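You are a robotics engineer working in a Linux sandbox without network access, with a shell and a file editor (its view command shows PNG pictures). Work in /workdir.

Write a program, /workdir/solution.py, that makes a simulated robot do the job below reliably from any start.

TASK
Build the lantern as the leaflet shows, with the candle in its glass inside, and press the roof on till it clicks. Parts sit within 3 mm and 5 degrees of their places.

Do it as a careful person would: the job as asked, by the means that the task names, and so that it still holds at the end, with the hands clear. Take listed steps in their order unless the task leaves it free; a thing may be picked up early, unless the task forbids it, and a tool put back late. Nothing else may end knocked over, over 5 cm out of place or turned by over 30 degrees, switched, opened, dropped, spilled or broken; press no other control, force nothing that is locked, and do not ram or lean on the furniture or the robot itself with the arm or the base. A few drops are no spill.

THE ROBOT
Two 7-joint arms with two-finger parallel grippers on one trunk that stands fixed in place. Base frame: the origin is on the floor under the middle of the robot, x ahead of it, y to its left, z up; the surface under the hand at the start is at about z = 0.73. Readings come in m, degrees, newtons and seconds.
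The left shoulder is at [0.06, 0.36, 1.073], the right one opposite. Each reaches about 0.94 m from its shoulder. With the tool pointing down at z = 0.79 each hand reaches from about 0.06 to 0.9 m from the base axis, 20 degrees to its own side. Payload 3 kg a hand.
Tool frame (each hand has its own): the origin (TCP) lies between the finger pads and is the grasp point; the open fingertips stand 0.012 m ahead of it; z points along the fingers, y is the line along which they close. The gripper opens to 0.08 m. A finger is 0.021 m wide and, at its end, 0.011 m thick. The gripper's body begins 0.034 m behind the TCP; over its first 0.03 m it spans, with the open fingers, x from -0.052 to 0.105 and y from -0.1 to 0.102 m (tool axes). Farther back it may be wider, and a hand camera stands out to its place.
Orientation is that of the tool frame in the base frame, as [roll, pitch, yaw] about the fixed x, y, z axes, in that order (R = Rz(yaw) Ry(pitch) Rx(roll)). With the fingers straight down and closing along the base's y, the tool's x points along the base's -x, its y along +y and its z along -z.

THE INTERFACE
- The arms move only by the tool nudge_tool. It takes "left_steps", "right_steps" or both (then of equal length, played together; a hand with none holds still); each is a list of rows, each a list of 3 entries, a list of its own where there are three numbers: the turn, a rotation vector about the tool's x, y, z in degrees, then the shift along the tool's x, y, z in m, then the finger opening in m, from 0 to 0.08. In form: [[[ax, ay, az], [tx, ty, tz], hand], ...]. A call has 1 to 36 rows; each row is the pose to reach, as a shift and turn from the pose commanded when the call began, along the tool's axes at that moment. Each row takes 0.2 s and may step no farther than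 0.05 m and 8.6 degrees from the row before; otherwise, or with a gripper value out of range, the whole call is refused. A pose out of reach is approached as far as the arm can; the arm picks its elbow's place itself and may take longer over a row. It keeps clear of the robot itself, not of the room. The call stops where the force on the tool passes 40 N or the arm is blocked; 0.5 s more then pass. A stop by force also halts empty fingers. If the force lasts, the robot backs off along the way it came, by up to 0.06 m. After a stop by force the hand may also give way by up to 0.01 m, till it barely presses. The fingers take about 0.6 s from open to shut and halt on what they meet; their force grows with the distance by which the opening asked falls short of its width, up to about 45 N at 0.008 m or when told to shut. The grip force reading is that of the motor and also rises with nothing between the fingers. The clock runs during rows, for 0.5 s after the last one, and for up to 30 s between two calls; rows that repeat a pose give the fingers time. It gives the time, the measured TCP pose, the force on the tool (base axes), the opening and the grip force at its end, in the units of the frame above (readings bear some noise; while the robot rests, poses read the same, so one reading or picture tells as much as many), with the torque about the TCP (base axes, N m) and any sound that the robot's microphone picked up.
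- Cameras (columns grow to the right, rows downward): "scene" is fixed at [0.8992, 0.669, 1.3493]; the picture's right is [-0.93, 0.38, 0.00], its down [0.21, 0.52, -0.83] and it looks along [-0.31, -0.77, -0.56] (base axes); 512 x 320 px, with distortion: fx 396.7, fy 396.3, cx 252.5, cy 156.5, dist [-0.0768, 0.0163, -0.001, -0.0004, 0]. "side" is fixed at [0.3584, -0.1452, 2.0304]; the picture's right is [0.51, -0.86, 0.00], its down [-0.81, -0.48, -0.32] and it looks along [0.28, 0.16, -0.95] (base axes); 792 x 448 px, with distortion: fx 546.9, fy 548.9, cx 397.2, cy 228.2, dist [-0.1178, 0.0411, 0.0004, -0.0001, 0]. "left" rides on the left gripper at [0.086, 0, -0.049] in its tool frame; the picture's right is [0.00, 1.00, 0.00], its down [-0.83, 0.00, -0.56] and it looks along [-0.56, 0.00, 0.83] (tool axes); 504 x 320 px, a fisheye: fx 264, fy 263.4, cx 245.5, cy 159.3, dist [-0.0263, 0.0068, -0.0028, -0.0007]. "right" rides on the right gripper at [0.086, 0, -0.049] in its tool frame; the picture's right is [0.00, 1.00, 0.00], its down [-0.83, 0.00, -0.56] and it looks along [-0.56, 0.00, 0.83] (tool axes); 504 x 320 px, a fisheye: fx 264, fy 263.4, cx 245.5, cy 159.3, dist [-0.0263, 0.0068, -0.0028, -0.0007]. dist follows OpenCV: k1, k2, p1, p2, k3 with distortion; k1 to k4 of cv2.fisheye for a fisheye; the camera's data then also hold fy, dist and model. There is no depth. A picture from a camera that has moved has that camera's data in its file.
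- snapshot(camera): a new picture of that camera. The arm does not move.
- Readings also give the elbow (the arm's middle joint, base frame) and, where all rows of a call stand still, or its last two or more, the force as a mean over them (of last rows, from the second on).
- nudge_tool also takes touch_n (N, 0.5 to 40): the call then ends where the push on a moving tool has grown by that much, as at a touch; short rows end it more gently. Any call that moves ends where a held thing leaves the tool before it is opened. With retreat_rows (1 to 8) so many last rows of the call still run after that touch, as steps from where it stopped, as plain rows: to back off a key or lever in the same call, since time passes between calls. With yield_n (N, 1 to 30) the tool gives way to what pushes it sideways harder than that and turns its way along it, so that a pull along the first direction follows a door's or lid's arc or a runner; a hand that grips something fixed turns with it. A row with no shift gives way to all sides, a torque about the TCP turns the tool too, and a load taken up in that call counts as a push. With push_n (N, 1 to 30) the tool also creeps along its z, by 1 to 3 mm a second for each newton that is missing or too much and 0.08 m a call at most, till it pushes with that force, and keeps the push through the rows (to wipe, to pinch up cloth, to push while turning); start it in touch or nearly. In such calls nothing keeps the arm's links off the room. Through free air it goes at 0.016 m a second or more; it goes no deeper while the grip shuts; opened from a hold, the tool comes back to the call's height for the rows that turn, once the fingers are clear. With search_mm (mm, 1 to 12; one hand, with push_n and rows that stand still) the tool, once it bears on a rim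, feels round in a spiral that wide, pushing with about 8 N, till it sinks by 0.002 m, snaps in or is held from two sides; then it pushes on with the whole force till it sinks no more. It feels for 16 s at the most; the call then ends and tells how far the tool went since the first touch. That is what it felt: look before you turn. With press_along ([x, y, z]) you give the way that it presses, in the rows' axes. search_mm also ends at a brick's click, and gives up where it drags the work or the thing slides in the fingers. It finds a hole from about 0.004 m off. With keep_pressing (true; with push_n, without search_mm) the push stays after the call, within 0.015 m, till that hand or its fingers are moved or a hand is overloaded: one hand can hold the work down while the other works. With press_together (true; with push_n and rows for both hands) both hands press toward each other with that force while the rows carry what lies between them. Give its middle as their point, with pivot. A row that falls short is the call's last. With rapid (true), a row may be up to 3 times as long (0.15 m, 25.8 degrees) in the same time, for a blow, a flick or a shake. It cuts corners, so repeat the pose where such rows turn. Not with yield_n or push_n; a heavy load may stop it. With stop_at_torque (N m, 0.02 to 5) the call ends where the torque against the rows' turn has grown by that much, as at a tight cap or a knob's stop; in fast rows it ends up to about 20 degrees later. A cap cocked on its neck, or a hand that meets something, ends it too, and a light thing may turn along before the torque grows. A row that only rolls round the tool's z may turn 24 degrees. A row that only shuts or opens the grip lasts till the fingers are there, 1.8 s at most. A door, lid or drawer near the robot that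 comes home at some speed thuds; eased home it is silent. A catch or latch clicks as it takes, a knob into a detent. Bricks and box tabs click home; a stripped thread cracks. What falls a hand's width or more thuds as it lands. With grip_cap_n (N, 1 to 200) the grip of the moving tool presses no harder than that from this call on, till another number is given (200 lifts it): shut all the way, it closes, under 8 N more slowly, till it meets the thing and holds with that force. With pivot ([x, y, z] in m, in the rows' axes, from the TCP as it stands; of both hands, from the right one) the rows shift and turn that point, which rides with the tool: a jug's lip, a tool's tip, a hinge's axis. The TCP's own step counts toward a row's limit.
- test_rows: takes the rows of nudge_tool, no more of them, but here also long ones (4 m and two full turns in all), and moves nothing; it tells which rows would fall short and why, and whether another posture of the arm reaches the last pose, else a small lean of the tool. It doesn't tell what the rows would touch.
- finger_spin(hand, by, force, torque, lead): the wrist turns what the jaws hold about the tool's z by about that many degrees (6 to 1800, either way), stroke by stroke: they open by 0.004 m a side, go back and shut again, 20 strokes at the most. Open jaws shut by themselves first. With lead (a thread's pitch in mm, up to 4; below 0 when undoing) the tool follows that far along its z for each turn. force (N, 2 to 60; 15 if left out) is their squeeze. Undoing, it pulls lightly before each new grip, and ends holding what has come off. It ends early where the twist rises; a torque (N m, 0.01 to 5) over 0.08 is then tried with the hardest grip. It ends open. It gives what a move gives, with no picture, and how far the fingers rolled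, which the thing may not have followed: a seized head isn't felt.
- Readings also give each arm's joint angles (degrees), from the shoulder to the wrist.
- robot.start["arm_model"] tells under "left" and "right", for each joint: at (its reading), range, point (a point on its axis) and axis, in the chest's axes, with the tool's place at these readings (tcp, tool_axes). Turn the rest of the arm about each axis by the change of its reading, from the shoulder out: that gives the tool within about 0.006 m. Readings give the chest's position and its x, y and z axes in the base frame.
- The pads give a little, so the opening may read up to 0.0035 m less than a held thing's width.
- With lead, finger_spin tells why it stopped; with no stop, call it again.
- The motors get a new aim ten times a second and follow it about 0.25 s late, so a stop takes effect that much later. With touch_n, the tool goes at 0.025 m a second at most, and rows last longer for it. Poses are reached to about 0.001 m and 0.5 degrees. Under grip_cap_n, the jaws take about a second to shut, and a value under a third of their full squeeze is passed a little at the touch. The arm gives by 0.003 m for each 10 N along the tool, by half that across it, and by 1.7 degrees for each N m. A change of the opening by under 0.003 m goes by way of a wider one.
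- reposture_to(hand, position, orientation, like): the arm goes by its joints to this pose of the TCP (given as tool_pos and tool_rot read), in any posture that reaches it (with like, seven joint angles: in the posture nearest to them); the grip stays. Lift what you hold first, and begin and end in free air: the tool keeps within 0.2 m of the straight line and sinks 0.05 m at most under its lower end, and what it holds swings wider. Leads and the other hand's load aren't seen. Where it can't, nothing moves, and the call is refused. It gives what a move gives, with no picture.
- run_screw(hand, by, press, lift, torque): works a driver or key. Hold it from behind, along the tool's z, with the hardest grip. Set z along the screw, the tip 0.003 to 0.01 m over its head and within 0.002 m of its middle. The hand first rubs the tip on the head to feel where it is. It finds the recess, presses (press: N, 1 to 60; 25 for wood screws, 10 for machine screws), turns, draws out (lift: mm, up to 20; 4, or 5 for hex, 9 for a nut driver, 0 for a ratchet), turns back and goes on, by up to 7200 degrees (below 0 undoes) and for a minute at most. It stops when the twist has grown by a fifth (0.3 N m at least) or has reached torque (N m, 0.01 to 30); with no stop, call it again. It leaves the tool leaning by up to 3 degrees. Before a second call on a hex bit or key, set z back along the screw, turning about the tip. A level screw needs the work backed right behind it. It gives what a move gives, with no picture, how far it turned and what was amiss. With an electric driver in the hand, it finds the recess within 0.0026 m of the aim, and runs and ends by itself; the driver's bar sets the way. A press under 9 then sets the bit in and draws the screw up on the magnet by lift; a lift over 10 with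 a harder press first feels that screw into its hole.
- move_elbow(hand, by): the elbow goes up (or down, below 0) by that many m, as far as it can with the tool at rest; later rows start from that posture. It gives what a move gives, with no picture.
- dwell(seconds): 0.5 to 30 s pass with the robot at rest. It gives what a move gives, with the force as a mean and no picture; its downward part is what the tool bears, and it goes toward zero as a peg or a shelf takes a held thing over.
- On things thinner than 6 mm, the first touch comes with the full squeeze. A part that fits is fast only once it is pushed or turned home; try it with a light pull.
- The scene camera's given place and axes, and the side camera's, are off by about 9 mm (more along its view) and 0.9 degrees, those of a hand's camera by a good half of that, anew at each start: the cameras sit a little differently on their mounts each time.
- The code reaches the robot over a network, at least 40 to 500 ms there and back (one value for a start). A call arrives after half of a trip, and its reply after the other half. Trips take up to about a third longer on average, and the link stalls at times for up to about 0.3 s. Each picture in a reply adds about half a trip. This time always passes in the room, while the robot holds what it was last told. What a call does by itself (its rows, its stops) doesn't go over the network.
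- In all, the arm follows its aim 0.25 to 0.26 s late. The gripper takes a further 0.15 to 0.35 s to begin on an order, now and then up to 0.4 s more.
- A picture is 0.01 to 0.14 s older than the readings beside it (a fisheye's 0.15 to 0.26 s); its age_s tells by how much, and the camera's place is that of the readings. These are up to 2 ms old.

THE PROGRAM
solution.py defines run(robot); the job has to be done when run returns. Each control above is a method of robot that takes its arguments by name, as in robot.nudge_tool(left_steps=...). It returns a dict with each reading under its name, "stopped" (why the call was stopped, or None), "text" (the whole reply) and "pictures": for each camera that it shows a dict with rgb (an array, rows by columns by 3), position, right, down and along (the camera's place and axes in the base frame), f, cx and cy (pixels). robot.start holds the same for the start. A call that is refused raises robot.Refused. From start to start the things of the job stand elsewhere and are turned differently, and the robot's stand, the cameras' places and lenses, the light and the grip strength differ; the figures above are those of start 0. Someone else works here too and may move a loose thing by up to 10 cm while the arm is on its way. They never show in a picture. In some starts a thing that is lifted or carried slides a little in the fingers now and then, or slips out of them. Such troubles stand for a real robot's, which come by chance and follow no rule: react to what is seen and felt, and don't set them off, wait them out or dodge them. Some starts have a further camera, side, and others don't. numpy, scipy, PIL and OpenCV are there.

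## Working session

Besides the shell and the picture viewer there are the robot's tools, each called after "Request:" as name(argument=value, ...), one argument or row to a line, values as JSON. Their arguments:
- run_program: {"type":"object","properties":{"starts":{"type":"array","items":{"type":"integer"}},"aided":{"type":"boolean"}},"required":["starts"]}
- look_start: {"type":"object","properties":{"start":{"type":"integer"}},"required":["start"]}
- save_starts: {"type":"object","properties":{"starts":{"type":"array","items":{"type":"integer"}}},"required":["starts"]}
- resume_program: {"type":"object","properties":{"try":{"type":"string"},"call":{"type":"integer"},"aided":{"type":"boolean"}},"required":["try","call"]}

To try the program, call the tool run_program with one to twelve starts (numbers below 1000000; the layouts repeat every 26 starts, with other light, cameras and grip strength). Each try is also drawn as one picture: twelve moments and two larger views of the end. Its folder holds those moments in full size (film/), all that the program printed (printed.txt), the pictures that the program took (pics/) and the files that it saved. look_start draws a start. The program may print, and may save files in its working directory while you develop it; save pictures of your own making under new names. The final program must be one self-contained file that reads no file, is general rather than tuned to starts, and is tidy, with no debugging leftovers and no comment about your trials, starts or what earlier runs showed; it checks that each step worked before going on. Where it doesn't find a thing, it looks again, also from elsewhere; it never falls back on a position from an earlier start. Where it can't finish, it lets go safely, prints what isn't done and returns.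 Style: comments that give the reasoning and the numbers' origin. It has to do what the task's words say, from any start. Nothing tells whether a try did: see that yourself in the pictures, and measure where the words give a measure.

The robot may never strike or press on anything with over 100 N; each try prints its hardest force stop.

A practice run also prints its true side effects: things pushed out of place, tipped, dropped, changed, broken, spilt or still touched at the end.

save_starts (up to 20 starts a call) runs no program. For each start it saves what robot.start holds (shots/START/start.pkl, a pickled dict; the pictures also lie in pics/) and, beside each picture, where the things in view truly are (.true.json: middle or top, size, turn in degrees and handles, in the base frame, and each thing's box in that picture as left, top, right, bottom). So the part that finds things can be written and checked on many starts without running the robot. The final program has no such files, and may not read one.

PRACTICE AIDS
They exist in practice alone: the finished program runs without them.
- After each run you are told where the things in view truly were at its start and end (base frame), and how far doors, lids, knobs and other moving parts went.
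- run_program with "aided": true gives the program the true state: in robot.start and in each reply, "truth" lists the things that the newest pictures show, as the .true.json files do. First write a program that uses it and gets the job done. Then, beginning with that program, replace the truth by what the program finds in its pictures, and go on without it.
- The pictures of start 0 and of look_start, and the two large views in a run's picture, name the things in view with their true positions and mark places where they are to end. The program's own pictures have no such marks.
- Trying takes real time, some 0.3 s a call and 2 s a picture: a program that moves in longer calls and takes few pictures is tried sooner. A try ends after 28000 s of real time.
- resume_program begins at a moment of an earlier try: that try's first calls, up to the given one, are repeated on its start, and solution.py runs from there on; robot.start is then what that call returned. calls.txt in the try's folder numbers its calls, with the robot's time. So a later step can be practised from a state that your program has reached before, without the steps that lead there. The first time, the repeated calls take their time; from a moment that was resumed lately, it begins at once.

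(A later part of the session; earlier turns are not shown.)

```bash
cd /workdir; cat src/e_job.py
```

```text
# ------------------------------------------------------------------------------------------------------- the job

# The leaflet's steps, each with the part's seat in the frame. The red panes go in the grooves nearest to and farthest
# from the robot, the green ones left and right, as its view from above shows.
STEPS = [("glass", Pose([0.0, 0.0, 0.012])), ("candle", Pose([0.0, 0.0, 0.0175])),
         ("red", Pose([0.039, 0.0, 0.0115], turn("z", 90))), ("red", Pose([-0.039, 0.0, 0.0115], turn("z", 90))),
         ("green", Pose([0.0, -0.039, 0.0115])), ("green", Pose([0.0, 0.039, 0.0115])),
         ("roof", Pose([0.0, 0.0, 0.095]))]
LABELS = {"frame": "frame", "glass": "glass", "candle": "candle", "red": "red pane", "green": "green pane", "roof": "roof"}
# Camera places from which each spot on the table is seen from several sides. The table's right end stands against a
# wall, so the right hand stays farther in.
OVERVIEW = {"left": [(0.56, 0.42), (0.68, 0.29), (0.66, 0.05), (0.56, 0.12)],
            "right": [(0.56, -0.36), (0.68, -0.27), (0.66, -0.05), (0.56, -0.12)]}
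# A search takes a fit as the part if over half of its outline shows. Where the part is expected anyway, and fingers or
# panes hide much of it, half of that will do: an outline with nothing behind it finds next to no edges.
SURE, LIKELY = 0.55, 0.28


class Thing:
    def __init__(self, name, pose):
        self.name, self.pose = name, pose

    @property
    def toppled(self):
        return self.pose.tilt > 6

    @property
    def kind(self):
        return TOPPLED_PANE if self.name in PANES and self.toppled else KINDS[self.name]

    def plumb(self):
        """The pose to grip by. A pane leans a little in the rack, and the fingers will set it straight."""
        if self.toppled:
            return self.pose
        grip = self.kind.grips[0].p
        return Pose(self.pose.apply(grip) - grip, turn("z", self.pose.yaw))

    def middle(self):
        return Pose(self.pose.apply(SKINS[self.name][:, 2].mean() * UP))


def pieces_of(things):
    """The convex pieces that may hide a part. The rack is too low to count."""
    return [(colour, thing.pose.apply(vertices)) for thing in things if thing.name != "rack"
            for colour, vertices in SHAPES[thing.name]]


def aimed_at(point, distance, R):
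    """The tool pose with axes R whose camera looks at point from that distance."""
    return Pose(point - R @ (MOUNT.p + distance * MOUNT.R[:, 2]), R)


def overhang(points, *tools):
    """How far points in the tool frame reach below the TCP in any of these poses."""
    return -min((points @ tool.R[2]).min() for tool in tools)


def way_up(tool):
    """The steepest direction in which the pads slide along what is between them without pushing it."""
    y = tool.R[:, 1]
    return unit(UP - y * y[2])


class Job:
    def __init__(self, robot):
        self.arms = {side: Arm(robot, side) for side in SIDE}
        self.frame = None  # the frame's pose
        self.mat = self.front = self.rear = self.right = None  # the mat's cells, and the x, x and y of these edges
        self.calibrated = False
        self.shifted = np.zeros(3)  # how far the frame has been slid to make room
        self.built, self.loose, self.fixtures, self.blocked = [], [], [], []

    def lantern(self):
        return [Thing("frame", self.frame)] + [Thing(name, self.frame @ seat) for name, seat in self.built]

    def things(self, but=None):
        if self.frame is None:
            return []
        return self.lantern() + self.fixtures + [thing for thing in self.loose if thing is not but]

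    def fit(self, thing, views, spread, axes=None, also=()):
        """Fits one thing, allowing for what the others (and those in also) hide of it."""
        others = [other for other in self.things(thing) + list(also) if not other.name == thing.name == "frame"]
        return fit(thing.name, thing.pose, views, pieces_of(others), spread, axes)

    def room(self, things):
        return Room(things, self.rear, self.right, self.blocked)

    def on_mat(self, points):
        cells = np.rint((points[:, :2] - [XS[0], YS[0]]) / CELL).astype(int)
        return self.mat[tuple(np.clip(cells, 0, np.array(self.mat.shape) - 1).T)].all()

    # Moving about

    def travel(self, arm, goal, hang=0.0, step=0.04, opening=None):
        """Goes up, across and down to goal, 2 cm above all things. hang is how far a load reaches below the TCP."""
        if arm.load is None and abs(arm.joints[2]) > 55:
            arm.go(arm.aim.at_height(max(arm.aim.p[2], 1.0)))
            arm.unwind()
        spheres = hand_spheres(0.08)
        for end in arm.aim, goal:
            hang = max(hang, (spheres[:, 3] - spheres[:, :3] @ end.R[2]).max(),
                       end.p[2] - wrist_housing(arm.side, end.p, end.R)[:, 2].min() + WRIST_RADIUS)
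        tops = [thing.pose.apply(SKINS[thing.name])[:, 2].max() for thing in self.things()]
        level = max(tops + [MAT_Z + POST_TOP]) + 0.02 + hang
        way = rows(arm.side, [arm.aim] + [pose.at_height(max(level, pose.p[2])) for pose in (arm.aim, goal)], step)
        for pose in way:  # a turning hand may pass out of reach between two good poses, so the way is bent inward there
            inward = 0.004 * unit((SHOULDER[arm.side] - pose.p) * [1, 1, 0])
            while (pose.p[2] > level - 0.001 and
                   reach_margin(arm.side, pose.p, pose.R) < 0.004 < reach_margin(arm.side, pose.p + 50 * inward, pose.R)):
                pose.p = pose.p + inward
        arm.follow(way + [goal], opening)

    def low_way(self, side, thing, held, start, goal):
        """The lowest, and then the shortest, way from start to goal on which a held thing stays over the mat and, like
        the hand, 8 mm from all others; None if there is none. It may turn at two points of a square round the frame,
        and so pass in between the posts, which leave the glass 10 mm on either side."""
        room, load = self.room(self.things(thing)), held.apply(SKINS[thing.name][::3])
        spheres = np.vstack([hand_spheres(thing.kind.width), np.pad(load, ((0, 0), (0, 1)))])
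        square = [self.frame.apply(p) for p in block((-0.08, 0.0, 0.125), (-0.125, 0.0, 0.125), (0.0,)) if p.any()]
        routes = [[]] + [[a] for a in square] + [[a, b] for a in square for b in square if 0 < np.linalg.norm(a - b) < 0.13]
        routes.sort(key=lambda route: np.linalg.norm(np.diff([start.p, *route, goal.p], axis=0)[:, :2], axis=1).sum())
        # The part's underside is just off the mat, at the glass's hover, or over the candle and the roof (0.062 high).
        levels = MAT_Z + np.array([0.025, 0.046, 0.077]) + overhang(load, start, goal)
        for level, route in itertools.product(np.unique(np.maximum(levels, max(start.p[2], goal.p[2]))), routes):
            way = [pose.at_height(level) for pose in [start] + [Pose(p, goal.R) for p in route] + [goal]]
            poses = rows(side, way, 0.01)
            p, R = np.array([pose.p for pose in poses]), np.array([pose.R for pose in poses])
            if (self.on_mat(p) and reach_margin(side, p, R).min() > 0.004
                    and room.clearance(side, p, R, spheres).min() > 0.008):
                return [start, *way, goal]
        return None

    def park(self, arm):
        rest = Pose(PARK[arm.side], hand_axes(0))
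        if np.linalg.norm(arm.aim.p - rest.p) > 0.01:
            self.travel(arm, rest)
            if arm.load is None and abs(arm.joints[2]) > 18:  # here there is room to undo even a little winding
                arm.unwind()

    def other(self, arm):
        return self.arms[OTHER[arm.side]]

    def take(self, side):
        """The arm of that side, with the other one out of its way."""
        self.park(self.other(self.arms[side]))
        return self.arms[side]

    # Finding things

    def overview(self, attempt):
        """Eight pictures from 0.34 above the mat; each further attempt looks from somewhat different places."""
        views = []
        for side in SIDE:
            arm = self.take(side)
            for x, y in OVERVIEW[side]:
                camera = np.array([x - 0.02 * (attempt % 3), y + 0.03 * (attempt % 2), 1.08])
                self.travel(arm, aimed_at(camera, 0.0, hand_axes(-15 * (attempt % 3) * SIDE[side], -10)), opening=0.08)
                views.append(arm.look())
        return views

    def circle_round(self, side, point, yaws):
        """Pictures of point from several sides, from 0.22 away: as near as keeps the fingertips above the posts."""
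        arm, views = self.take(side), []
        for yaw in np.array(yaws) * SIDE[side]:
            for lean in (0, 10, -10, 20, -20):
                pose = aimed_at(point, 0.22, hand_axes(yaw, lean))
                if reach_margin(side, pose.p, pose.R) > 0.008 and pose.p[2] > MAT_Z + POST_TOP + 0.03:
                    self.travel(arm, pose)
                    views.append(arm.look())
                    break
        return views

    def close_ups(self, point):
        return self.circle_round("left" if point[1] > 0 else "right", point, (50, 0, -60, -120))

    def calibrate(self, views):
        """Fits the frame and both cameras' mounts at once. A mount's error turns with the hand and the frame does not,
        so pictures with the hand turned by up to 145 degrees tell the two apart."""
        for side in reversed(SIDE):
            views += self.circle_round(side, self.frame.p + 0.045 * UP, (45, 0, -50, -100))
        self.frame, quality = fit("frame", self.frame, views, [], (8, 8, 0.1, 0.01, 0.01, 5), eyes=list(self.arms.values()))
        if quality < 0.75:  # the bare, black frame should show nearly all of its outline
            for arm in self.arms.values():
                arm.mount = MOUNT
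            raise Setback("the pictures of the frame do not agree")
        self.calibrated = True

    def on_table(self, x):
        """The table ends within 4 cm of the mat's front edge. Behind the mat is the leaflet, with pictures of the parts."""
        return (self.front - 0.04 < x) & (x < self.rear + 0.02)

    def find_frame(self, views, volume):
        starts = list(candidates("frame", volume, self.on_table(XS[:, None] + 0 * YS), upright("frame"), 4))
        if not self.calibrated:
            self.frame = starts[0]
            self.calibrate(views)
            return
        last = self.frame
        for start in [last] + starts:
            # Its four sides look alike, so the turn nearest to the last one seen keeps them apart.
            self.frame = Pose(start.p, turn("z", last.yaw + wrap(start.yaw - last.yaw, 90)))
            self.frame, quality = self.fit(Thing("frame", self.frame), views, (4, 4, 0.1, 0.01, 0.01, 4))
            if quality > SURE:
                return
        self.frame = last
        raise Setback("the frame is not to be seen")

    def is_plausible(self, thing):
        """Whether a fit can be a part that is still missing: on the table, not sunk into it, and not found already."""
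        middle = thing.middle().p
        return (self.on_table(middle[0]) and thing.pose.apply(SKINS[thing.name])[:, 2].min() > MAT_Z - 0.015
                and all(other.name != thing.name or np.linalg.norm(other.middle().p - middle) > 0.008
                        for other in self.things()))

    def polish(self, thing, views):
        """Refines a rough find and gives its quality. What nearly stands on the mat is taken to stand on it."""
        thing.pose, quality = self.fit(thing, views, (3, 3, 3, 6, 6, 4), thing.middle())
        if not thing.toppled and abs(thing.pose.p[2] - MAT_Z) < 0.004:
            thing.pose = thing.plumb().at_height(MAT_Z)
            thing.pose, quality = self.fit(thing, views, (2, 2, 0.1, 2 if thing.name in PANES else 0.01, 0.01, 2))
        return quality * self.is_plausible(thing)

    def find_upright(self, name, views, volume):
        """Looks for a part that stands on the mat, away from the frame and from a like part that is found already."""
        allowed = self.on_table(XS[:, None] + 0 * YS)
        for other in self.things():
            gap = 0.07 if other.name == "frame" else 0.02 * (other.name == name)
            allowed &= np.hypot(XS[:, None] - other.pose.p[0], YS - other.pose.p[1]) >= gap
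        for start in candidates(name, volume, allowed, upright(name), 8):
            thing = Thing(name, start)
            thing.pose, quality = self.fit(thing, views, (4, 4, 4, 6, 6, 6))
            if quality > LIKELY and self.polish(thing, views) > SURE:
                self.loose.append(thing)
                return True
        return False

    def guesses(self, name, seats, views):
        """Rough fits, the best first, of a part that may be in or on its seat, or stand or lie anywhere."""
        volume, allowed = colour_volume(views, pieces_of(self.things())), self.on_table(XS[:, None] + 0 * YS)
        starts = [self.frame @ seat.raised(dz) for seat in seats for dz in (0.0, 0.012)]
        starts += candidates(name, volume, allowed, upright(name), 3)
        starts += candidates(name, volume, allowed, fallen(name), 4, per_place=5)
        found = []
        for start in starts:
            thing = Thing(name, start)
            for spread in (6, 6, 8, 12, 12, 12), (4, 4, 4, 8, 8, 8):
                thing.pose, quality = self.fit(thing, views, spread, thing.middle())
            if name in PANES and thing.pose.tilt > 90:
                thing.pose = thing.pose @ PANE.symmetries[-1]
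            found.append((quality * self.is_plausible(thing), thing))
        return [thing for _, thing in sorted(found, key=lambda option: -option[0])]

    def find_fallen(self, name, seats, views):
        """Looks at the likeliest place closely, from four more sides, and searches again with these pictures too."""
        first = self.guesses(name, seats, views)[0]
        views = views + self.close_ups(first.middle().p)
        likely = [first] + self.guesses(name, seats, views)[:3]
        if name in ROUND:  # the outline is much the same end for end, so both ways round are tried
            flip = Pose(2 * SKINS[name][:, 2].mean() * UP, turn("x", 180))
            likely += [Thing(name, thing.pose @ flip) for thing in likely]
        quality, thing = max(((self.polish(thing, views), thing) for thing in likely), key=lambda option: option[0])
        if quality > 0.75 * SURE:
            self.loose.append(thing)

    def survey(self, attempt):
        """Finds the mat, the frame, and every part that is still to go in."""
        self.loose = []
        views = self.overview(attempt)
        volume = colour_volume(views)
        self.mat = mat_cells(volume)
        self.front, self.rear = XS[self.mat.sum(1) > 30][[0, -1]]
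        self.right = YS[self.mat.sum(0) > 30][0]
        self.find_frame(views, volume)
        volume = colour_volume(views)  # once more, with the cameras' true mounts
        to_do = STEPS[len(self.built):]
        for name in [name for name, _ in to_do if not self.find_upright(name, views, volume)]:
< truncated lines 278-366 >
...Opens by only 6 mm a side, since room is short, and waits out the gripper's lag before it draws off."""
        arm.load = None
        arm.go(opening=min(arm.width + 0.012, 0.08), rest=5)
        arm.go(Pose(STAND_OFF * way_up(arm.aim)) @ arm.aim, step=0.015)

    def set_down(self, arm, goal):
        """Lowers the part till it touches, 11 mm below goal at most, and lets go."""
        arm.go(arm.aim.raised(goal.p[2] - arm.pose.p[2] - 0.011), step=0.003, touch_n=3)
        self.release(arm)

    def set_aside(self, thing, plan):
        arm, _ = self.fetch(thing, plan)
        goal = plan.target @ plan.grip
        self.carry(arm, goal.raised(0.025))
        self.set_down(arm, goal)
        self.loose.append(Thing(thing.name, plan.target))
        if thing.pose.tilt > 45:  # what lay on its side may roll, or fall over again
            self.survey(0)

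    # Making room

    def free_spots(self, thing, radius):
        """Places, 15 mm apart, where something of that radius stays 8 mm inside the mat and 14 mm from all else."""
        margin = cv2.distanceTransform(self.mat, cv2.DIST_L2, 5)[::5, ::5] * CELL
        spots = np.array([[XS[5 * i], YS[5 * j], MAT_Z] for i, j in np.argwhere(margin > radius + 0.008)]).reshape(-1, 3)
        return [Pose(spot) for spot in spots[self.room(self.things(thing)).distance(spots + 0.01 * UP) > radius + 0.014]]

    def access(self, thing, others):
        return self.room(others).access(thing.kind, thing.plumb())

    def clear_neighbour(self, thing, needed):
        """Moves a loose part a hand's half length away if that raises the access to thing above needed."""
        for other in self.loose:
            rest, kind = [t for t in self.things(thing) if t is not other], other.kind
            if other is not thing and other.name not in PANES and self.access(thing, rest) > needed:
                gap = max(0.12, np.linalg.norm(other.pose.p - thing.pose.p) + 0.03)
                spots = [s for s in self.free_spots(other, kind.radius) if np.linalg.norm(s.p - thing.pose.p) > gap]
                room = self.room(self.things(other))
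                plan = room.detour(kind, other.plumb(), spots, lambda spot: min(room.access(kind, spot), 12))
                if plan.score > -8:
                    self.set_aside(other, plan)
                    return True
        return False

    def plan_slide(self, shift):
        """A grip on a post to slide the frame by shift. It has to stay on the mat, 12 mm from other things, and
        within 45 mm of where it stood, as nothing may end 5 cm out of place."""
        frame, kind = Pose(shift) @ self.frame, KINDS["frame"]
        corners = frame.apply(squared((kind.radius, 0.0)))
        if (np.linalg.norm(self.shifted + shift) > 0.045 or not self.on_mat(corners)
                or self.room(self.fixtures + self.loose).distance(frame.apply(SKINS["frame"])).min() < 0.012):
            return NO_PLAN
        room, plans = self.room(self.things()[1:]), []
        for post in squared((0.039, 0.0)):
            start = self.frame @ Pose(post)
            scores = np.minimum(room.rate(kind, start, kind.grips), room.rate(kind, Pose(shift) @ start, kind.grips))
            plans.append(pair(kind, kind.grips, start, Pose(shift), scores, scores))
        return best_of(*plans)

    def shift_frame(self, thing, needed):
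        """Slides the frame aside if that raises the access to thing above needed; each centimetre costs a point."""
        others, best = self.fixtures + [other for other in self.loose if other is not thing], NO_PLAN
        for shift in np.vstack([circle(radius, 0.0, 12) for radius in (0.015, 0.03, 0.042)]):
            gain = self.access(thing, [Thing(part.name, Pose(shift) @ part.pose) for part in self.lantern()] + others)
            if gain > needed:
                plan = self.plan_slide(shift)
                best = best_of(best, plan._replace(score=gain - 100 * np.linalg.norm(shift) + 0.2 * plan.score))
        return self.slide_frame(best)

    def slide_frame(self, plan):
        if plan is NO_PLAN:
            return False
        arm = self.take(plan.side)
        self.travel(arm, plan.pick.raised(STAND_OFF), opening=plan.kind.opening)
        self.grip(arm, plan.kind, plan.pick)
        arm.go(plan.target @ arm.aim, step=0.003, rest=1)
        self.release(arm)
        self.frame, self.shifted = plan.target @ self.frame, self.shifted + plan.target.p
        self.check_frame([arm.look()])
        return True

    # Building

    def line_up(self, arm, name, held, plan, aim):
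        """Measures the held part and the frame in the same two pictures, so that what is left of the cameras' errors
        cancels: ring and grooves allow only 2 mm. Gives the part's pose in the tool frame, and the tool pose that puts
        it at aim (given in the frame's own axes)."""
        views = self.look_both(arm)
        self.check_hold(arm, plan.kind)
        across = unit(np.cross(arm.pose.R[:, 1], UP))
        axes = Pose(arm.pose.p, np.column_stack([across, np.cross(UP, across), UP]))
        thing = Thing(name, arm.pose @ held)
        pose, quality = self.fit(thing, views, plan.kind.play, axes)
        # A freer fit allows for a larger slip, and is believed only if it is clearly better. The glass gets none: held
        # by its rim it cannot slide far, and its clear foot, which hardly shows against the black plate, would mislead.
        if name != "glass":
            for spread in (3, 0.5, 8, 0.4, 6), (1.5, 0.5, 2, 0.4, 2):
                thing.pose, better = self.fit(thing, views, spread + plan.kind.play[5:], axes)
            if better > quality + 0.06:
                pose, quality = thing.pose, better
        if quality < LIKELY:
            raise Setback("the %s is not seen in the fingers" % LABELS[name])
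        self.check_frame(views, [Thing(name, pose)])
        held, target = arm.pose.inverse() @ pose, self.frame @ aim
        if name in ROUND:  # the posts set the hand's height and keep it level, so only the sideways miss is made up for
            goal = target @ plan.grip
            return held, Pose(goal.p + (target.p - (goal @ held).p) * [1, 1, 0], goal.R)
        return held, target @ held.inverse()

    def insert(self, thing, plan, seat):
        """Takes a part to its seat. If it catches on the way in, it is lifted, measured again and tried anew, at last
        1.5 mm to either side. It is let go only once it is down, and the roof only once it has clicked."""
        name, kind = thing.name, plan.kind
        aim = seat.raised(kind.drop)
        arm, held = self.fetch(thing, plan)
        arm.heard = False
        hover, entry = kind.hover - aim.p[2], kind.entry - aim.p[2]
        self.carry(arm, (self.frame @ aim @ plan.grip).raised(hover))
        for offset in (0.0, 0.0, 0.0015, -0.0015):
            held, goal = self.line_up(arm, name, held, plan, aim)
            goal = Pose(offset * (self.frame @ seat).R[:, 0]) @ goal
            # 5 N is well above the force reading's noise. Panes and roof are sent 4 mm too deep, to end on a touch.
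            if not arm.go(goal.raised(entry), step=0.015, rest=1, touch_n=5):
                arm.settle(goal.raised(entry))
                arm.go(arm.aim.raised(-entry - (0.0 if kind.drop else 0.004)), step=0.004, rest=1, touch_n=5)
            short = arm.pose.p[2] - goal.p[2]
            if name == "roof" and not arm.heard and short < 0.004:
                arm.go(arm.aim.raised(-0.012), step=0.002, touch_n=25)  # the arm gives 7.5 mm under this push
            # A part that stops within 12 mm of its depth has passed the rim or the posts' tops.
            if arm.heard if name == "roof" else short < 0.012:
                return self.release(arm)
            arm.go(arm.aim.at_height(goal.p[2] + hover), step=0.015)
        raise Setback("the %s does not go in" % LABELS[name])

    def seated(self, pose, name, seat):
        """Whether a part is within the task's 3 mm and 5 degrees of its seat."""
        offsets = [(self.frame @ seat).inverse() @ pose @ symmetry for symmetry in KINDS[name].symmetries]
        return any(np.linalg.norm(offset.apply(0.02 * UP) - 0.02 * UP) < 0.003 and offset.tilt < 5 for offset in offsets)

    def confirm(self, arm, name, seat):
        """Checks with both cameras that the part, now let go, sits where it should."""
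        arm.go(arm.aim.at_height(max(arm.aim.p[2], MAT_Z + 0.16)))
        views = self.look_both(arm)
        self.check_frame(views, [Thing(name, self.frame @ seat)])
        pose, quality = self.fit(Thing(name, self.frame @ seat), views, (1.5, 1.5, 3, 2, 2, 2))
        if quality < LIKELY or not self.seated(pose, name, seat):
            raise Setback("the %s does not seem to sit in its place" % LABELS[name])

    def best_direct(self, thing, seat):
        """The best plan that takes a part straight in. A toppled pane may still offer the usual grip."""
        room = self.room(self.things(thing))
        kinds = (PANE, TOPPLED_PANE) if thing.kind is TOPPLED_PANE else (thing.kind,)
        return best_of(*(room.direct(kind, thing.plumb(), self.frame @ seat) for kind in kinds))

    def best_detour(self, thing, seat):
        """The best plan to put a part somewhere else on the mat, from where it can go straight in."""
        kind, room = thing.kind, self.room(self.things(thing))
        spots = self.free_spots(thing, kind.radius)

        def onward(rest):
            return room.direct(kind, rest, self.frame @ seat).score

        def laid(posture, places, step):
            return [place @ spin @ posture for place in places[::7] for spin in spins(step)]

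        if kind is TOPPLED_PANE:
            return room.detour(kind, thing.pose, laid(Pose([0.0, 0.0445, 0.0015], turn("x", 90)), spots, 40), onward)
        plan = room.detour(kind, thing.plumb(), spots, onward)
        if thing.pose.tilt < 45 or plan.score >= 0:
            return plan
        if thing.name in ROUND:
            # Standing it up takes a slanting hand. With no room for that, it is first laid down in the open.
            rests = laid(Pose([-0.03, 0.0, kind.radius], turn("y", 90)), self.free_spots(thing, 0.05), 90)
            slanting = [grasp(0.037, lean) for lean in (-60, 60)]
            return best_of(plan, room.detour(kind, thing.pose, rests, lambda rest: room.rate(kind, rest, slanting).max()))
        # No hand turns far enough to set an overturned roof down flat. So it is stood on one edge at 50 degrees, where
        # its middle is well over on the underside's side of that edge, and it tips that way as the fingers open.
        hinge = Pose([-0.05, 0.0, 0.0], turn("y", -50)) @ Pose([0.05, 0.0, 0.0])
        rests = laid(hinge, spots, 45)
        return best_of(plan, room.detour(kind, thing.pose, rests, lambda rest: onward(rest @ hinge.inverse())))

    def add_part(self, name, seat):
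        """One step of the leaflet, with as much rearranging beforehand as it takes."""
        if name in PANES and self.shifted.any():  # glass and candle are in, so the frame can go back
            self.slide_frame(self.plan_slide(-self.shifted))
        for _ in range(5):
            choice = [thing for thing in self.loose if thing.name == name]
            if len(choice) < [part for part, _ in STEPS[len(self.built):]].count(name):
                raise Setback("the %s is not to be seen" % LABELS[name])
            for thing in choice:  # a second look may show that the last attempt did seat it
                if self.seated(thing.pose, name, seat) and (name != "roof" or any(a.heard for a in self.arms.values())):
                    return self.loose.remove(thing)
            # A toppled pane goes first, since it may lean on the other one or lie in its way.
            thing, direct = max(((thing, self.best_direct(thing, seat)) for thing in choice),
                                key=lambda option: (option[0].toppled, option[1].score))
            plan = direct
            if plan.score < 8 and thing.kind is not PANE:  # under about 5 mm of clearance; a pane cannot stand alone
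                plan = best_of(direct, self.best_detour(thing, seat))
            # Other things are moved only if even the best plan all but grazes them, and moving them gains 3 points.
            needed = max(self.access(thing, self.things(thing)), 0) + 3
            if plan.score < -1 and needed < 7 and (self.clear_neighbour(thing, needed) or self.shift_frame(thing, needed)):
                continue
            if plan is NO_PLAN:
                raise Setback("no hand can get at the " + LABELS[name])
            try:
                if plan is direct:
                    self.insert(thing, plan, seat)
                    return self.confirm(self.arms[plan.side], name, seat)
                self.set_aside(thing, plan)
            except OutOfReach:
                self.blocked.append(plan.pick if thing in self.loose else plan.target @ plan.grip)
                raise
        raise Setback("the %s could not be brought within reach" % LABELS[name])

    def let_go(self, take_back=True):
        """Empties the hands: a part is set down where it was taken from or, without take_back, where the hand is."""
        for arm in self.arms.values():
            if arm.load and arm.width > 0.001:  # with nothing between the pads, the opening reads less
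                pick = arm.load[2]
                if take_back:
                    self.park(self.other(arm))
                    self.carry(arm, pick.raised(0.035))
                    arm.settle(pick.raised(0.035))
                self.set_down(arm, pick)
            elif arm.opening == 0.0:
                self.release(arm)

    def build(self):
        """Works through the leaflet, and gives up after eight setbacks in a row at one step."""
        setbacks, known = 0, False
        while len(self.built) < len(STEPS) and setbacks < 8:
            try:
                if not known:
                    self.let_go()
                    self.survey(setbacks)
                    known = True
                self.add_part(*STEPS[len(self.built)])
                self.built.append(STEPS[len(self.built)])
                setbacks = 0
            except Setback as reason:
                print("Looking again:", reason)
                setbacks, known = setbacks + 1, False

    def stand_down(self):
        """Leaves both hands empty and clear of the table."""
        for take_back in (True, True, False, False):
            try:
                self.let_go(take_back)
                for arm in self.arms.values():
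                    self.park(arm)
                return
            except Setback as reason:
                print("While standing down:", reason)


def run(robot):
    job = Job(robot)
    job.build()
    job.stand_down()
    missing = [LABELS[name] for name, _ in STEPS[len(job.built):]]
    print("Not in place: " + ", ".join(missing) if missing else "The lantern is built and its roof has clicked on.")
```

```bash
cd /workdir; sed -n 272,372p src/e_job.py
```

```text
        self.front, self.rear = XS[self.mat.sum(1) > 30][[0, -1]]
        self.right = YS[self.mat.sum(0) > 30][0]
        self.find_frame(views, volume)
        volume = colour_volume(views)  # once more, with the cameras' true mounts
        to_do = STEPS[len(self.built):]
        for name in [name for name, _ in to_do if not self.find_upright(name, views, volume)]:
            self.find_fallen(name, [seat for part, seat in to_do[:1] if part == name], views)
        panes = [thing.pose for thing in self.loose if thing.kind is PANE]
        if len(panes) == 4 and not self.fixtures:  # the rack is fixed to the mat, and the four panes mark its middle
            middle = np.mean([pane.p for pane in panes], 0)
            self.fixtures = [Thing("rack", Pose(middle, turn("z", wrap(panes[0].yaw, 180))))]

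    def check_frame(self, views, also=()):
        """The frame stands loose, so its place is taken anew from each close look."""
        pose, quality = self.fit(Thing("frame", self.frame), views, (3, 3, 0.1, 0.01, 0.01, 2), also=also)
        if quality < SURE:
            raise Setback("the frame is no longer where it was")
        self.frame = pose

    def look_both(self, arm):
        """The lantern's top as the working hand sees it, and as the free hand does from the side. That one comes as
        near as the robot lets it (0.11 between the hands), with 3 cm of reach to spare."""
        free, target = self.other(arm), self.frame.p + 0.11 * UP
        for distance, yaw in itertools.product((0.36, 0.4, 0.44, 0.5), (45, 58, 32)):
            pose, nearer = (aimed_at(target, d, hand_axes(-yaw * SIDE[free.side], 20)) for d in (distance, distance - 0.03))
            if hands_apart(pose, arm.aim) > 0.11 and free.can_reach(pose, nearer):
                self.travel(free, pose, opening=0.08)
                break
        views = [free.look(beside=arm)]
        self.park(free)
        return views + [arm.look()]

    # Handling

    def check_hold(self, arm, kind):
        """The pads give, and the roof's edge is half as thick as its knob; but a reading under a third of the width
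        means that the part is gone, or hangs by no more than a wick."""
        if not kind.width / 3 < arm.width < kind.width + 0.004:
            raise Setback("the part is not firmly in the %s hand" % arm.side)

    def grip(self, arm, kind, pick, away=UP):
        """Comes in from away and shuts the fingers at pick. Gives by how much they missed it, in the pads' plane."""
        above = Pose(0.026 * away) @ pick
        arm.go(Pose(STAND_OFF * away) @ pick, above, step=0.02, touch_n=8)
        arm.settle(above)
        self.blocked.append(pick)  # till it has proved good
        if not arm.go(Pose(arm.aim.p + pick.p - above.p, arm.aim.R), step=0.006, rest=1, touch_n=6):
            arm.settle(pick)
        elif np.linalg.norm(arm.pose.p - pick.p) > 0.003:
            raise Setback("the %s hand met something on its way to a part" % arm.side)
        if kind is TOPPLED_PANE:  # on past its 3 mm edges, or till the fingertips touch what it lies on
            arm.go(Pose(-0.012 * away) @ arm.aim, step=0.002, rest=1, touch_n=3)
        slack = arm.pose.local(pick.p) * [1, 0, 1]
        arm.go(opening=0.0, grip_cap_n=kind.squeeze, rest=3)
        self.check_hold(arm, kind)
        self.blocked.pop()
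        return slack

    def fetch(self, thing, plan):
        """Looks once more from just above the part, as it may have been moved, then grips it and lifts it clear of
        the rack's height. Gives the arm and the part's pose in its tool frame."""
        arm, planned = self.take(plan.side), thing.plumb()
        away, aside, spread = way_up(plan.pick), 0.0, (3, 3, 0.1, 0.01, 0.01, 3)
        if plan.kind is PANE:  # from straight above, the camera would see only its edge
            aside, spread = 0.03 * plan.pick.R[:, 1], (0.3, 3, 0.1, 1, 0.01, 0.3)
        if thing.toppled:
            away, spread = -plan.pick.R[:, 2], (2, 2, 0.5, 0.5, 0.5, 2)
        self.travel(arm, Pose(STAND_OFF * away + aside) @ plan.pick, opening=plan.kind.opening)
        arm.raise_elbow()
        pose, quality = self.fit(thing, [arm.look()], spread, thing.middle() if thing.toppled else None)
        # Seen at a glancing angle a glossy face loses its colour, so here even less of the outline will do.
        if quality < LIKELY / 2 or np.linalg.norm(pose.p - thing.pose.p) > 0.004:
            raise Setback("the %s is no longer where it was" % LABELS[thing.name])
        thing.pose = pose
        pick = thing.plumb() @ planned.inverse() @ plan.pick
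        slack = self.grip(arm, plan.kind, pick, away)
        self.loose.remove(thing)
        held = Pose(slack) @ plan.grip.inverse()
        arm.load = thing, held, pick
        arm.go(Pose(0.022 * way_up(arm.aim)) @ arm.aim, step=0.008)
        self.check_hold(arm, plan.kind)
        return arm, held

    def carry(self, arm, goal):
        """Moves the load at half speed. The glass can break and the candle roll away, so these two are kept as low as
        the way allows. Over the top, 12 mm are added in case the part has slid down in the fingers."""
        thing, held, _ = arm.load
        way = self.low_way(arm.side, thing, held, arm.aim, goal) if thing.name in ROUND else None
        if way:
            arm.follow(rows(arm.side, way, 0.02))
        else:
            self.travel(arm, goal, overhang(held.apply(SKINS[thing.name]), arm.aim, goal) + 0.012, step=0.02)

    def release(self, arm):
        """Opens by only 6 mm a side, since room is short, and waits out the gripper's lag before it draws off."""
        arm.load = None
        arm.go(opening=min(arm.width + 0.012, 0.08), rest=5)
        arm.go(Pose(STAND_OFF * way_up(arm.aim)) @ arm.aim, step=0.015)

    def set_down(self, arm, goal):
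        """Lowers the part till it touches, 11 mm below goal at most, and lets go."""
```

```bash
cd /workdir; cat src/d_plan.py
```

```text
# ----------------------------------------------------------------------------------------------- choosing a grip

# symmetries   turns after which the part fits just as well
# grips        tool poses, in the part's frame, with which it can go into the lantern
# other_grips  those with which it can be moved about on the mat, or stood up again
# width        between the pads when it is held; opening: of the fingers on the way to it; squeeze: the grip's cap
# radius       of the room that it takes up on the mat
# drop         how far above its seat it is let go. The gripper's body, 0.034 behind the TCP, does not pass the posts,
#              so within the frame the TCP stays 0.069 above the mat: seat height + drop + grip height.
# hover        the height of its underside above the mat at which it is measured over its seat
# entry        the one from which it is lowered slowly, just over what it has to enter
# play         how it may sit off in the fingers: in mm along, and degrees about, the level line in the pads' plane, the
#              closing line and the vertical. Flat pads on a flat or straight side leave little but sliding down.
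Kind = collections.namedtuple("Kind", "symmetries grips other_grips width opening squeeze radius drop hover entry play",
                              defaults=[(0.5, 0.4, 5, 0.3, 0.7, 0.3)])
# pick is the tool's pose on the part as it stands; the part is put down at target, with the tool at target @ grip.
Plan = collections.namedtuple("Plan", "score side kind pick grip target")


def grasp(height, lean=0, yaw=0):
    return Pose(height * UP, hand_axes(yaw, lean))


def spins(step):
    return [Pose(R=turn("z", yaw)) for yaw in range(0, 360, step)]


def leaning(*heights):
    return [grasp(height, lean) for height in heights for lean in range(-90, 91, 5)]


def span(height, lean):
    """A grip across a pane's width, with the fingertips' corners still 2 mm short of its face."""
    R = hand_axes(90, lean)
    return Pose([0.0, -np.sign(lean) * (0.0035 + abs(R[1]) @ [0.0105, 0.0, 0.012]), height], R)


# A pane is pinched 18 mm below its top edge, or 10 mm where its neighbours leave no more room.
PINCHES = [grasp(height, lean) for height in (0.071, 0.079) for lean in range(-30, 31, 5)]
# The roof is held by its round knob; a leaning hand grips higher, to keep the fingertips off the slopes.
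KNOB_GRIPS = [grasp(0.053 + 0.003 * (abs(lean) > 10), lean, yaw) for lean in range(-55, 56, 5) for yaw in range(0, 90, 5)]
# A roof that lies upside down is pinched by its raised edge, 10 mm deep, with one pad flat on the eave's 15 degree slope.
EAVE_GRIPS = [Pose([0.053, 0.0, 0.004], turn("y", 105) @ hand_axes(yaw)) for yaw in (-90, 90)]
PANE = Kind(spins(180) + [Pose(0.089 * UP, turn(axis, 180)) for axis in "xy"], PINCHES, PINCHES,
            width=0.003, opening=0.03, squeeze=200, radius=0.036, drop=0.0, hover=0.132, entry=0.107)
# Of a toppled pane only the edges may be free. A hand that takes it leaning halfway over turns it upright by leaning
# the other way. Its fingers then come down on the posts, so the pane slides the last stretch of its grooves by itself.
TOPPLED_PANE = Kind(PANE.symmetries, [span(0.082, lean) for lean in (-55, -45, 45, 55)],
                    [span(height, lean) for height in (0.05, 0.066, 0.082) for lean in range(45, 136, 15)],
                    width=0.071, opening=0.08, squeeze=200, radius=0.057, drop=0.03, hover=0.132, entry=0.107,
                    play=(2, 0.5, 5, 1, 4, 2))
KINDS = {
    # The glass is thin, so it gets little more than half of the full squeeze; a cap of 200 means none.
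    "glass": Kind(spins(5), [grasp(0.038)], leaning(0.028, 0.038) + [grasp(0.014, lean) for lean in (-140, 140)],
                  width=0.043, opening=0.058, squeeze=25, radius=0.022, drop=0.019, hover=0.046, entry=0.036),
    "candle": Kind(spins(5), [grasp(0.047)], leaning(0.037, 0.047),
                   width=0.034, opening=0.048, squeeze=200, radius=0.017, drop=0.005, hover=0.077, entry=0.065),
    "red": PANE,
    "green": PANE,
    "roof": Kind(spins(90), KNOB_GRIPS, KNOB_GRIPS + EAVE_GRIPS,
                 width=0.02, opening=0.04, squeeze=200, radius=0.066, drop=0.0, hover=0.132, entry=0.107,
                 play=(0.5, 0.4, 5, 0.3, 3, 3)),
    # The frame is only ever slid, by the top of one post; its grip is given from that post's foot.
    "frame": Kind(spins(90), [grasp(0.094)], [],
                  width=0.014, opening=0.034, squeeze=200, radius=0.055, drop=0.0, hover=0.0, entry=0.0),
}
STAND_OFF = 0.05  # a hand comes to a grip, and leaves it, along a straight line of this length
NO_PLAN = Plan(-np.inf, None, None, None, None, None)
# By the arm's model the wrist's pivot lies so far behind the TCP and off the tool's axis; its housing is 0.11 thick.
WRIST_BACK, WRIST_OFF, WRIST_RADIUS = 0.207, 0.088, 0.055


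def skin(name):
    """Points on a part's edges and faces, about 6 mm apart, to measure clearances against."""
    points = []
    for _, vertices in SHAPES[name]:
        for a, b in {(a, b) for face in ConvexHull(vertices).simplices for a in face for b in face if a < b}:
            points.append(np.linspace(vertices[a], vertices[b], 2 + int(np.linalg.norm(vertices[a] - vertices[b]) / 0.006)))
    return np.unique(np.round(np.vstack(points), 3), axis=0)


SKINS = {name: skin(name) for name in SHAPES}
SKINS["candle"] = np.vstack([SKINS["candle"], circle(0.017, 0.0, 12), [[0.0, 0.0, 0.061]]])  # its foot and its wick
SKINS["rack"] = np.vstack([SKINS["rack"], block(np.arange(-6, 7) * 0.007, np.arange(-14, 15) * 0.007, (RACK_TOP,))])


def hand_spheres(opening):
    """The hand as spheres (x, y, z, radius) in the tool frame, after the robot's description and pictures of it."""
    body = [(0.0, 0.058, -0.073, 0.051), (0.0, -0.057, -0.081, 0.051)]
    body += [(0.0, y, -0.065, 0.032) for y in np.linspace(-0.072, 0.072, 7)]
    body += [(x, y, -0.04, 0.008) for x in (-0.026, 0.026) for y in np.linspace(-0.096, 0.096, 17)]
    body += [(x, y, -0.044, 0.012) for x in (-0.008, 0.008) for y in (-0.092, 0.092)]
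    body += [(-0.046, y, -0.051, 0.0085) for y in (-0.014, -0.005, 0.005, 0.014)] + [(-0.036, 0.0, -0.068, 0.022)]
    camera = [(0.094, 0.0, -0.073, 0.026), (0.055, 0.0, -0.09, 0.023)]
    wrist = [(0.0, 0.0, -0.12, 0.055), (0.0, 0.0, -0.17, 0.07), (0.0, 0.0, -0.22, 0.07), (0.0, 0.0, -0.27, 0.07)]
    finger = (0.005, 0.0055, 0.0055, 0.0065), (0.004, 0.007, -0.005, 0.008), (0.0, 0.014, -0.02, 0.011)
    fingers = [(x * i, (opening / 2 + y) * j, z, r) for i in (-1, 1) for j in (-1, 1) for x, y, z, r in finger]
    return np.unique(body + camera + wrist + fingers, axis=0)


def hands_apart(a, b):
    spheres = hand_spheres(0.08)
    return (cdist(a.apply(spheres[:, :3]), b.apply(spheres[:, :3])) - spheres[:, 3] - spheres[:, 3:]).min()


def wrist_housing(side, p, R):
    """For tool poses, the middles of three spheres that make up the wrist's housing, which dips when the hand leans.

    It lies along joint 6, square to both tool and forearm, and stands out to the left. With the elbow raised, the
    forearm comes in about 25 degrees steeper than the line from the shoulder.
    """
    z = R[..., :, 2]
    forearm = unit(SHOULDER[side] - (p - WRIST_BACK * z)) + 0.5 * UP
    axis = unit(np.cross(z, forearm))
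    pivot = p - WRIST_BACK * z + WRIST_OFF * np.cross(axis, z)
    return np.stack([pivot + along * axis for along in (0.0, 0.045, 0.09)], -2)


def reach_margin(side, p, R):
    """How far tool poses lie within an arm's reach; below 0 they lie outside it.

    By the arm's model the wrist's pivot is at most 0.7194 from the shoulder. The last joint may turn 154 degrees from
    its middle, which is 45 degrees off; a degree counts as a millimetre. The robot keeps its hands, each 0.2 long,
    0.1 apart: so the wrist stays 0.3 from where the other waits, or up to 0.03 less if it leans out alone.
    """
    wrist = p - WRIST_BACK * R[..., :, 2]
    d = wrist - SHOULDER[side]
    along = np.sum(d * R[..., :, 2], -1)
    across = np.sqrt(np.maximum(np.sum(d * d, -1) - along ** 2, 0))
    roll = wrap(hand_yaw(R) - np.degrees(np.arctan2(d[..., 1], d[..., 0])) + 45 * SIDE[side])
    gap = np.linalg.norm((wrist - PARK[OTHER[side]])[..., :2], axis=-1) + 0.03 * np.hypot(R[..., 0, 2], R[..., 1, 2])
    return np.min([0.7194 - np.hypot(across - WRIST_OFF, along), 0.001 * (154 - abs(roll)), gap - 0.3], axis=0)


def pair(kind, grips, part, target, picks, puts):
    """The hand and grip that serve best both to pick and to put, given Room.rate's scores for either.

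    A deep grip lets a part slide further before it falls, so each millimetre of depth is worth 0.6 points.
    """
    total = picks.max(2) + 0.5 * puts.max(2) - 600 * np.array([grip.p[2] for grip in grips])
    s, g = np.unravel_index(total.argmax(), total.shape)
    if not np.isfinite(total[s, g]):
        return NO_PLAN
    first, second = (kind.symmetries[scores[s, g].argmax()] @ grips[g] for scores in (picks, puts))
    return Plan(picks[s, g].max(), list(SIDE)[s], kind, part @ first, second, target)


def best_of(*plans):
    return max(plans, key=lambda plan: plan.score)


class Room:
    """The things that a hand has to keep clear of, and the poses in which it has already been stopped."""

    def __init__(self, things, rear, right, blocked):
        # The leaflet stands just behind the mat's rear edge, 0.27 high and leaning back.
        rise = np.linspace(0.0, 0.27, 15)[:, None]
        leaflet = np.dstack(np.broadcast_arrays(rear + 0.035 + 0.45 * rise, YS[::7], MAT_Z + rise)).reshape(-1, 3)
        self.tree = cKDTree(np.vstack([thing.pose.apply(SKINS[thing.name]) for thing in things] + [leaflet]))
        self.wall = right - 0.25  # the table ends at a wall, 0.28 beyond the mat; 3 cm are kept in hand
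        self.blocked = blocked

    def distance(self, points):
        return np.minimum(self.tree.query(points, distance_upper_bound=0.09)[0], points[..., 1] - self.wall)

    def clearance(self, side, p, R, spheres):
        """For each tool pose, the least gap from the mat or a thing to the wrist or to these spheres in the tool frame."""
        centres, wrist = p[:, None] + spheres[:, :3] @ R.transpose(0, 2, 1), wrist_housing(side, p, R)
        floor = MAT_Z - np.where(spheres[:, 2] > -0.03, 0.005, 0.002)  # the spheres bulge past the hand by about that
        return np.minimum((np.minimum(self.distance(centres), centres[..., 2] - floor) - spheres[:, 3]).min(1),
                          np.minimum(self.distance(wrist), wrist[..., 2] - MAT_Z).min(1) - WRIST_RADIUS)

    def rate(self, kind, part, grips, opening=None):
        """Scores each hand, grip and symmetry on a part at this pose: 15 at best, -inf where it cannot be done.

        The clearance counts most: 12 points from 12 mm on, 4 at 4 mm, and below that, where the errors of camera and
        arm may use it up, it falls steeply. Spare reach adds up to 3; a turned or slanting hand costs a little.
        """
        likes = [part @ symmetry for symmetry in kind.symmetries]
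        axes = np.array([like.R for like in likes])
        R = axes @ np.array([grip.R for grip in grips])[:, None]
        p = np.einsum("sij,gj->gsi", axes, [grip.p for grip in grips]) + [like.p for like in likes]
        # The part also has to be lifted over the posts from there.
        reach = np.array([np.minimum(reach_margin(side, p, R), reach_margin(side, p + 0.11 * UP, R)) for side in SIDE])
        slant = np.degrees(np.arccos(np.clip(-R[..., 2, 2], -1, 1)))
        spheres = hand_spheres(opening or kind.opening)
        if part.tilt > 6:  # a lying part is approached along the fingers, and that way has to be free too
            spheres = np.vstack([spheres, spheres - [0.0, 0.0, STAND_OFF, 0.0]])
        clear = np.full(reach.shape, -1.0)
        for k, side in enumerate(SIDE):
            near = (reach[k] > 0.004) & (slant < 63)  # any flatter, and the forearm nears the table
            clear[k, near] = self.clearance(side, p[near], R[near], spheres)
        score = np.interp(clear, (0.0, 0.004, 0.012), (-8, 4, 12)) + 100 * np.minimum(reach, 0.03)
        score -= 0.01 * abs(hand_yaw(R)) + 0.1 * slant
        for tool in self.blocked:  # within 2 cm and about 25 degrees
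            score -= 12 * ((np.linalg.norm(p - tool.p, axis=-1) < 0.02) & (np.linalg.norm(R - tool.R, axis=(-2, -1)) < 0.6))
        return np.where(clear > 0, score, -np.inf)

    def access(self, kind, part):
        return self.rate(kind, part, kind.other_grips).max()

    def direct(self, kind, part, seat):
        """The best plan that takes a part straight to its seat, where the fingers need 4 mm a side to let go."""
        target = seat.raised(kind.drop)
        puts = self.rate(kind, target, kind.grips, kind.width + 0.008)
        return pair(kind, kind.grips, part, target, self.rate(kind, part, kind.grips), puts)

    def detour(self, kind, part, rests, worth):
        """The best plan that sets a part down at one of rests; worth(rest) scores the way on from there.

        It is as good as its tightest step, less 6 points for handling the part twice. Rests are tried from near to
        far, 40 at most, and only while they could still beat the best so far.
        """
        grips = kind.other_grips
        picks = self.rate(kind, part, grips)
        best, tried = NO_PLAN, 0
        for rest in sorted(rests, key=lambda rest: np.linalg.norm(rest.p - part.p)):
            cost = 6 + 5 * np.linalg.norm(rest.p - part.p)
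            if picks.max() + 3 - cost <= best.score or tried == 40:
                break
            if not any(np.isfinite(scores).any() and reach_margin(side, rest.p + 0.15 * UP, hand_axes(0)) > -0.1
                       for side, scores in zip(SIDE, picks)):
                continue
            onward = worth(rest)
            if min(picks.max(), onward) + 1.5 + 0.1 * onward - cost > best.score + 0.5:
                puts, tried = self.rate(kind, rest, grips), tried + 1
                plan = pair(kind, grips, part, rest, picks, np.where(puts > 0, puts, -np.inf))
                score = min(plan.score, onward, puts.max()) + 0.1 * (puts.max() + onward) - cost
                best = best_of(best, plan._replace(score=score))
        return best
```

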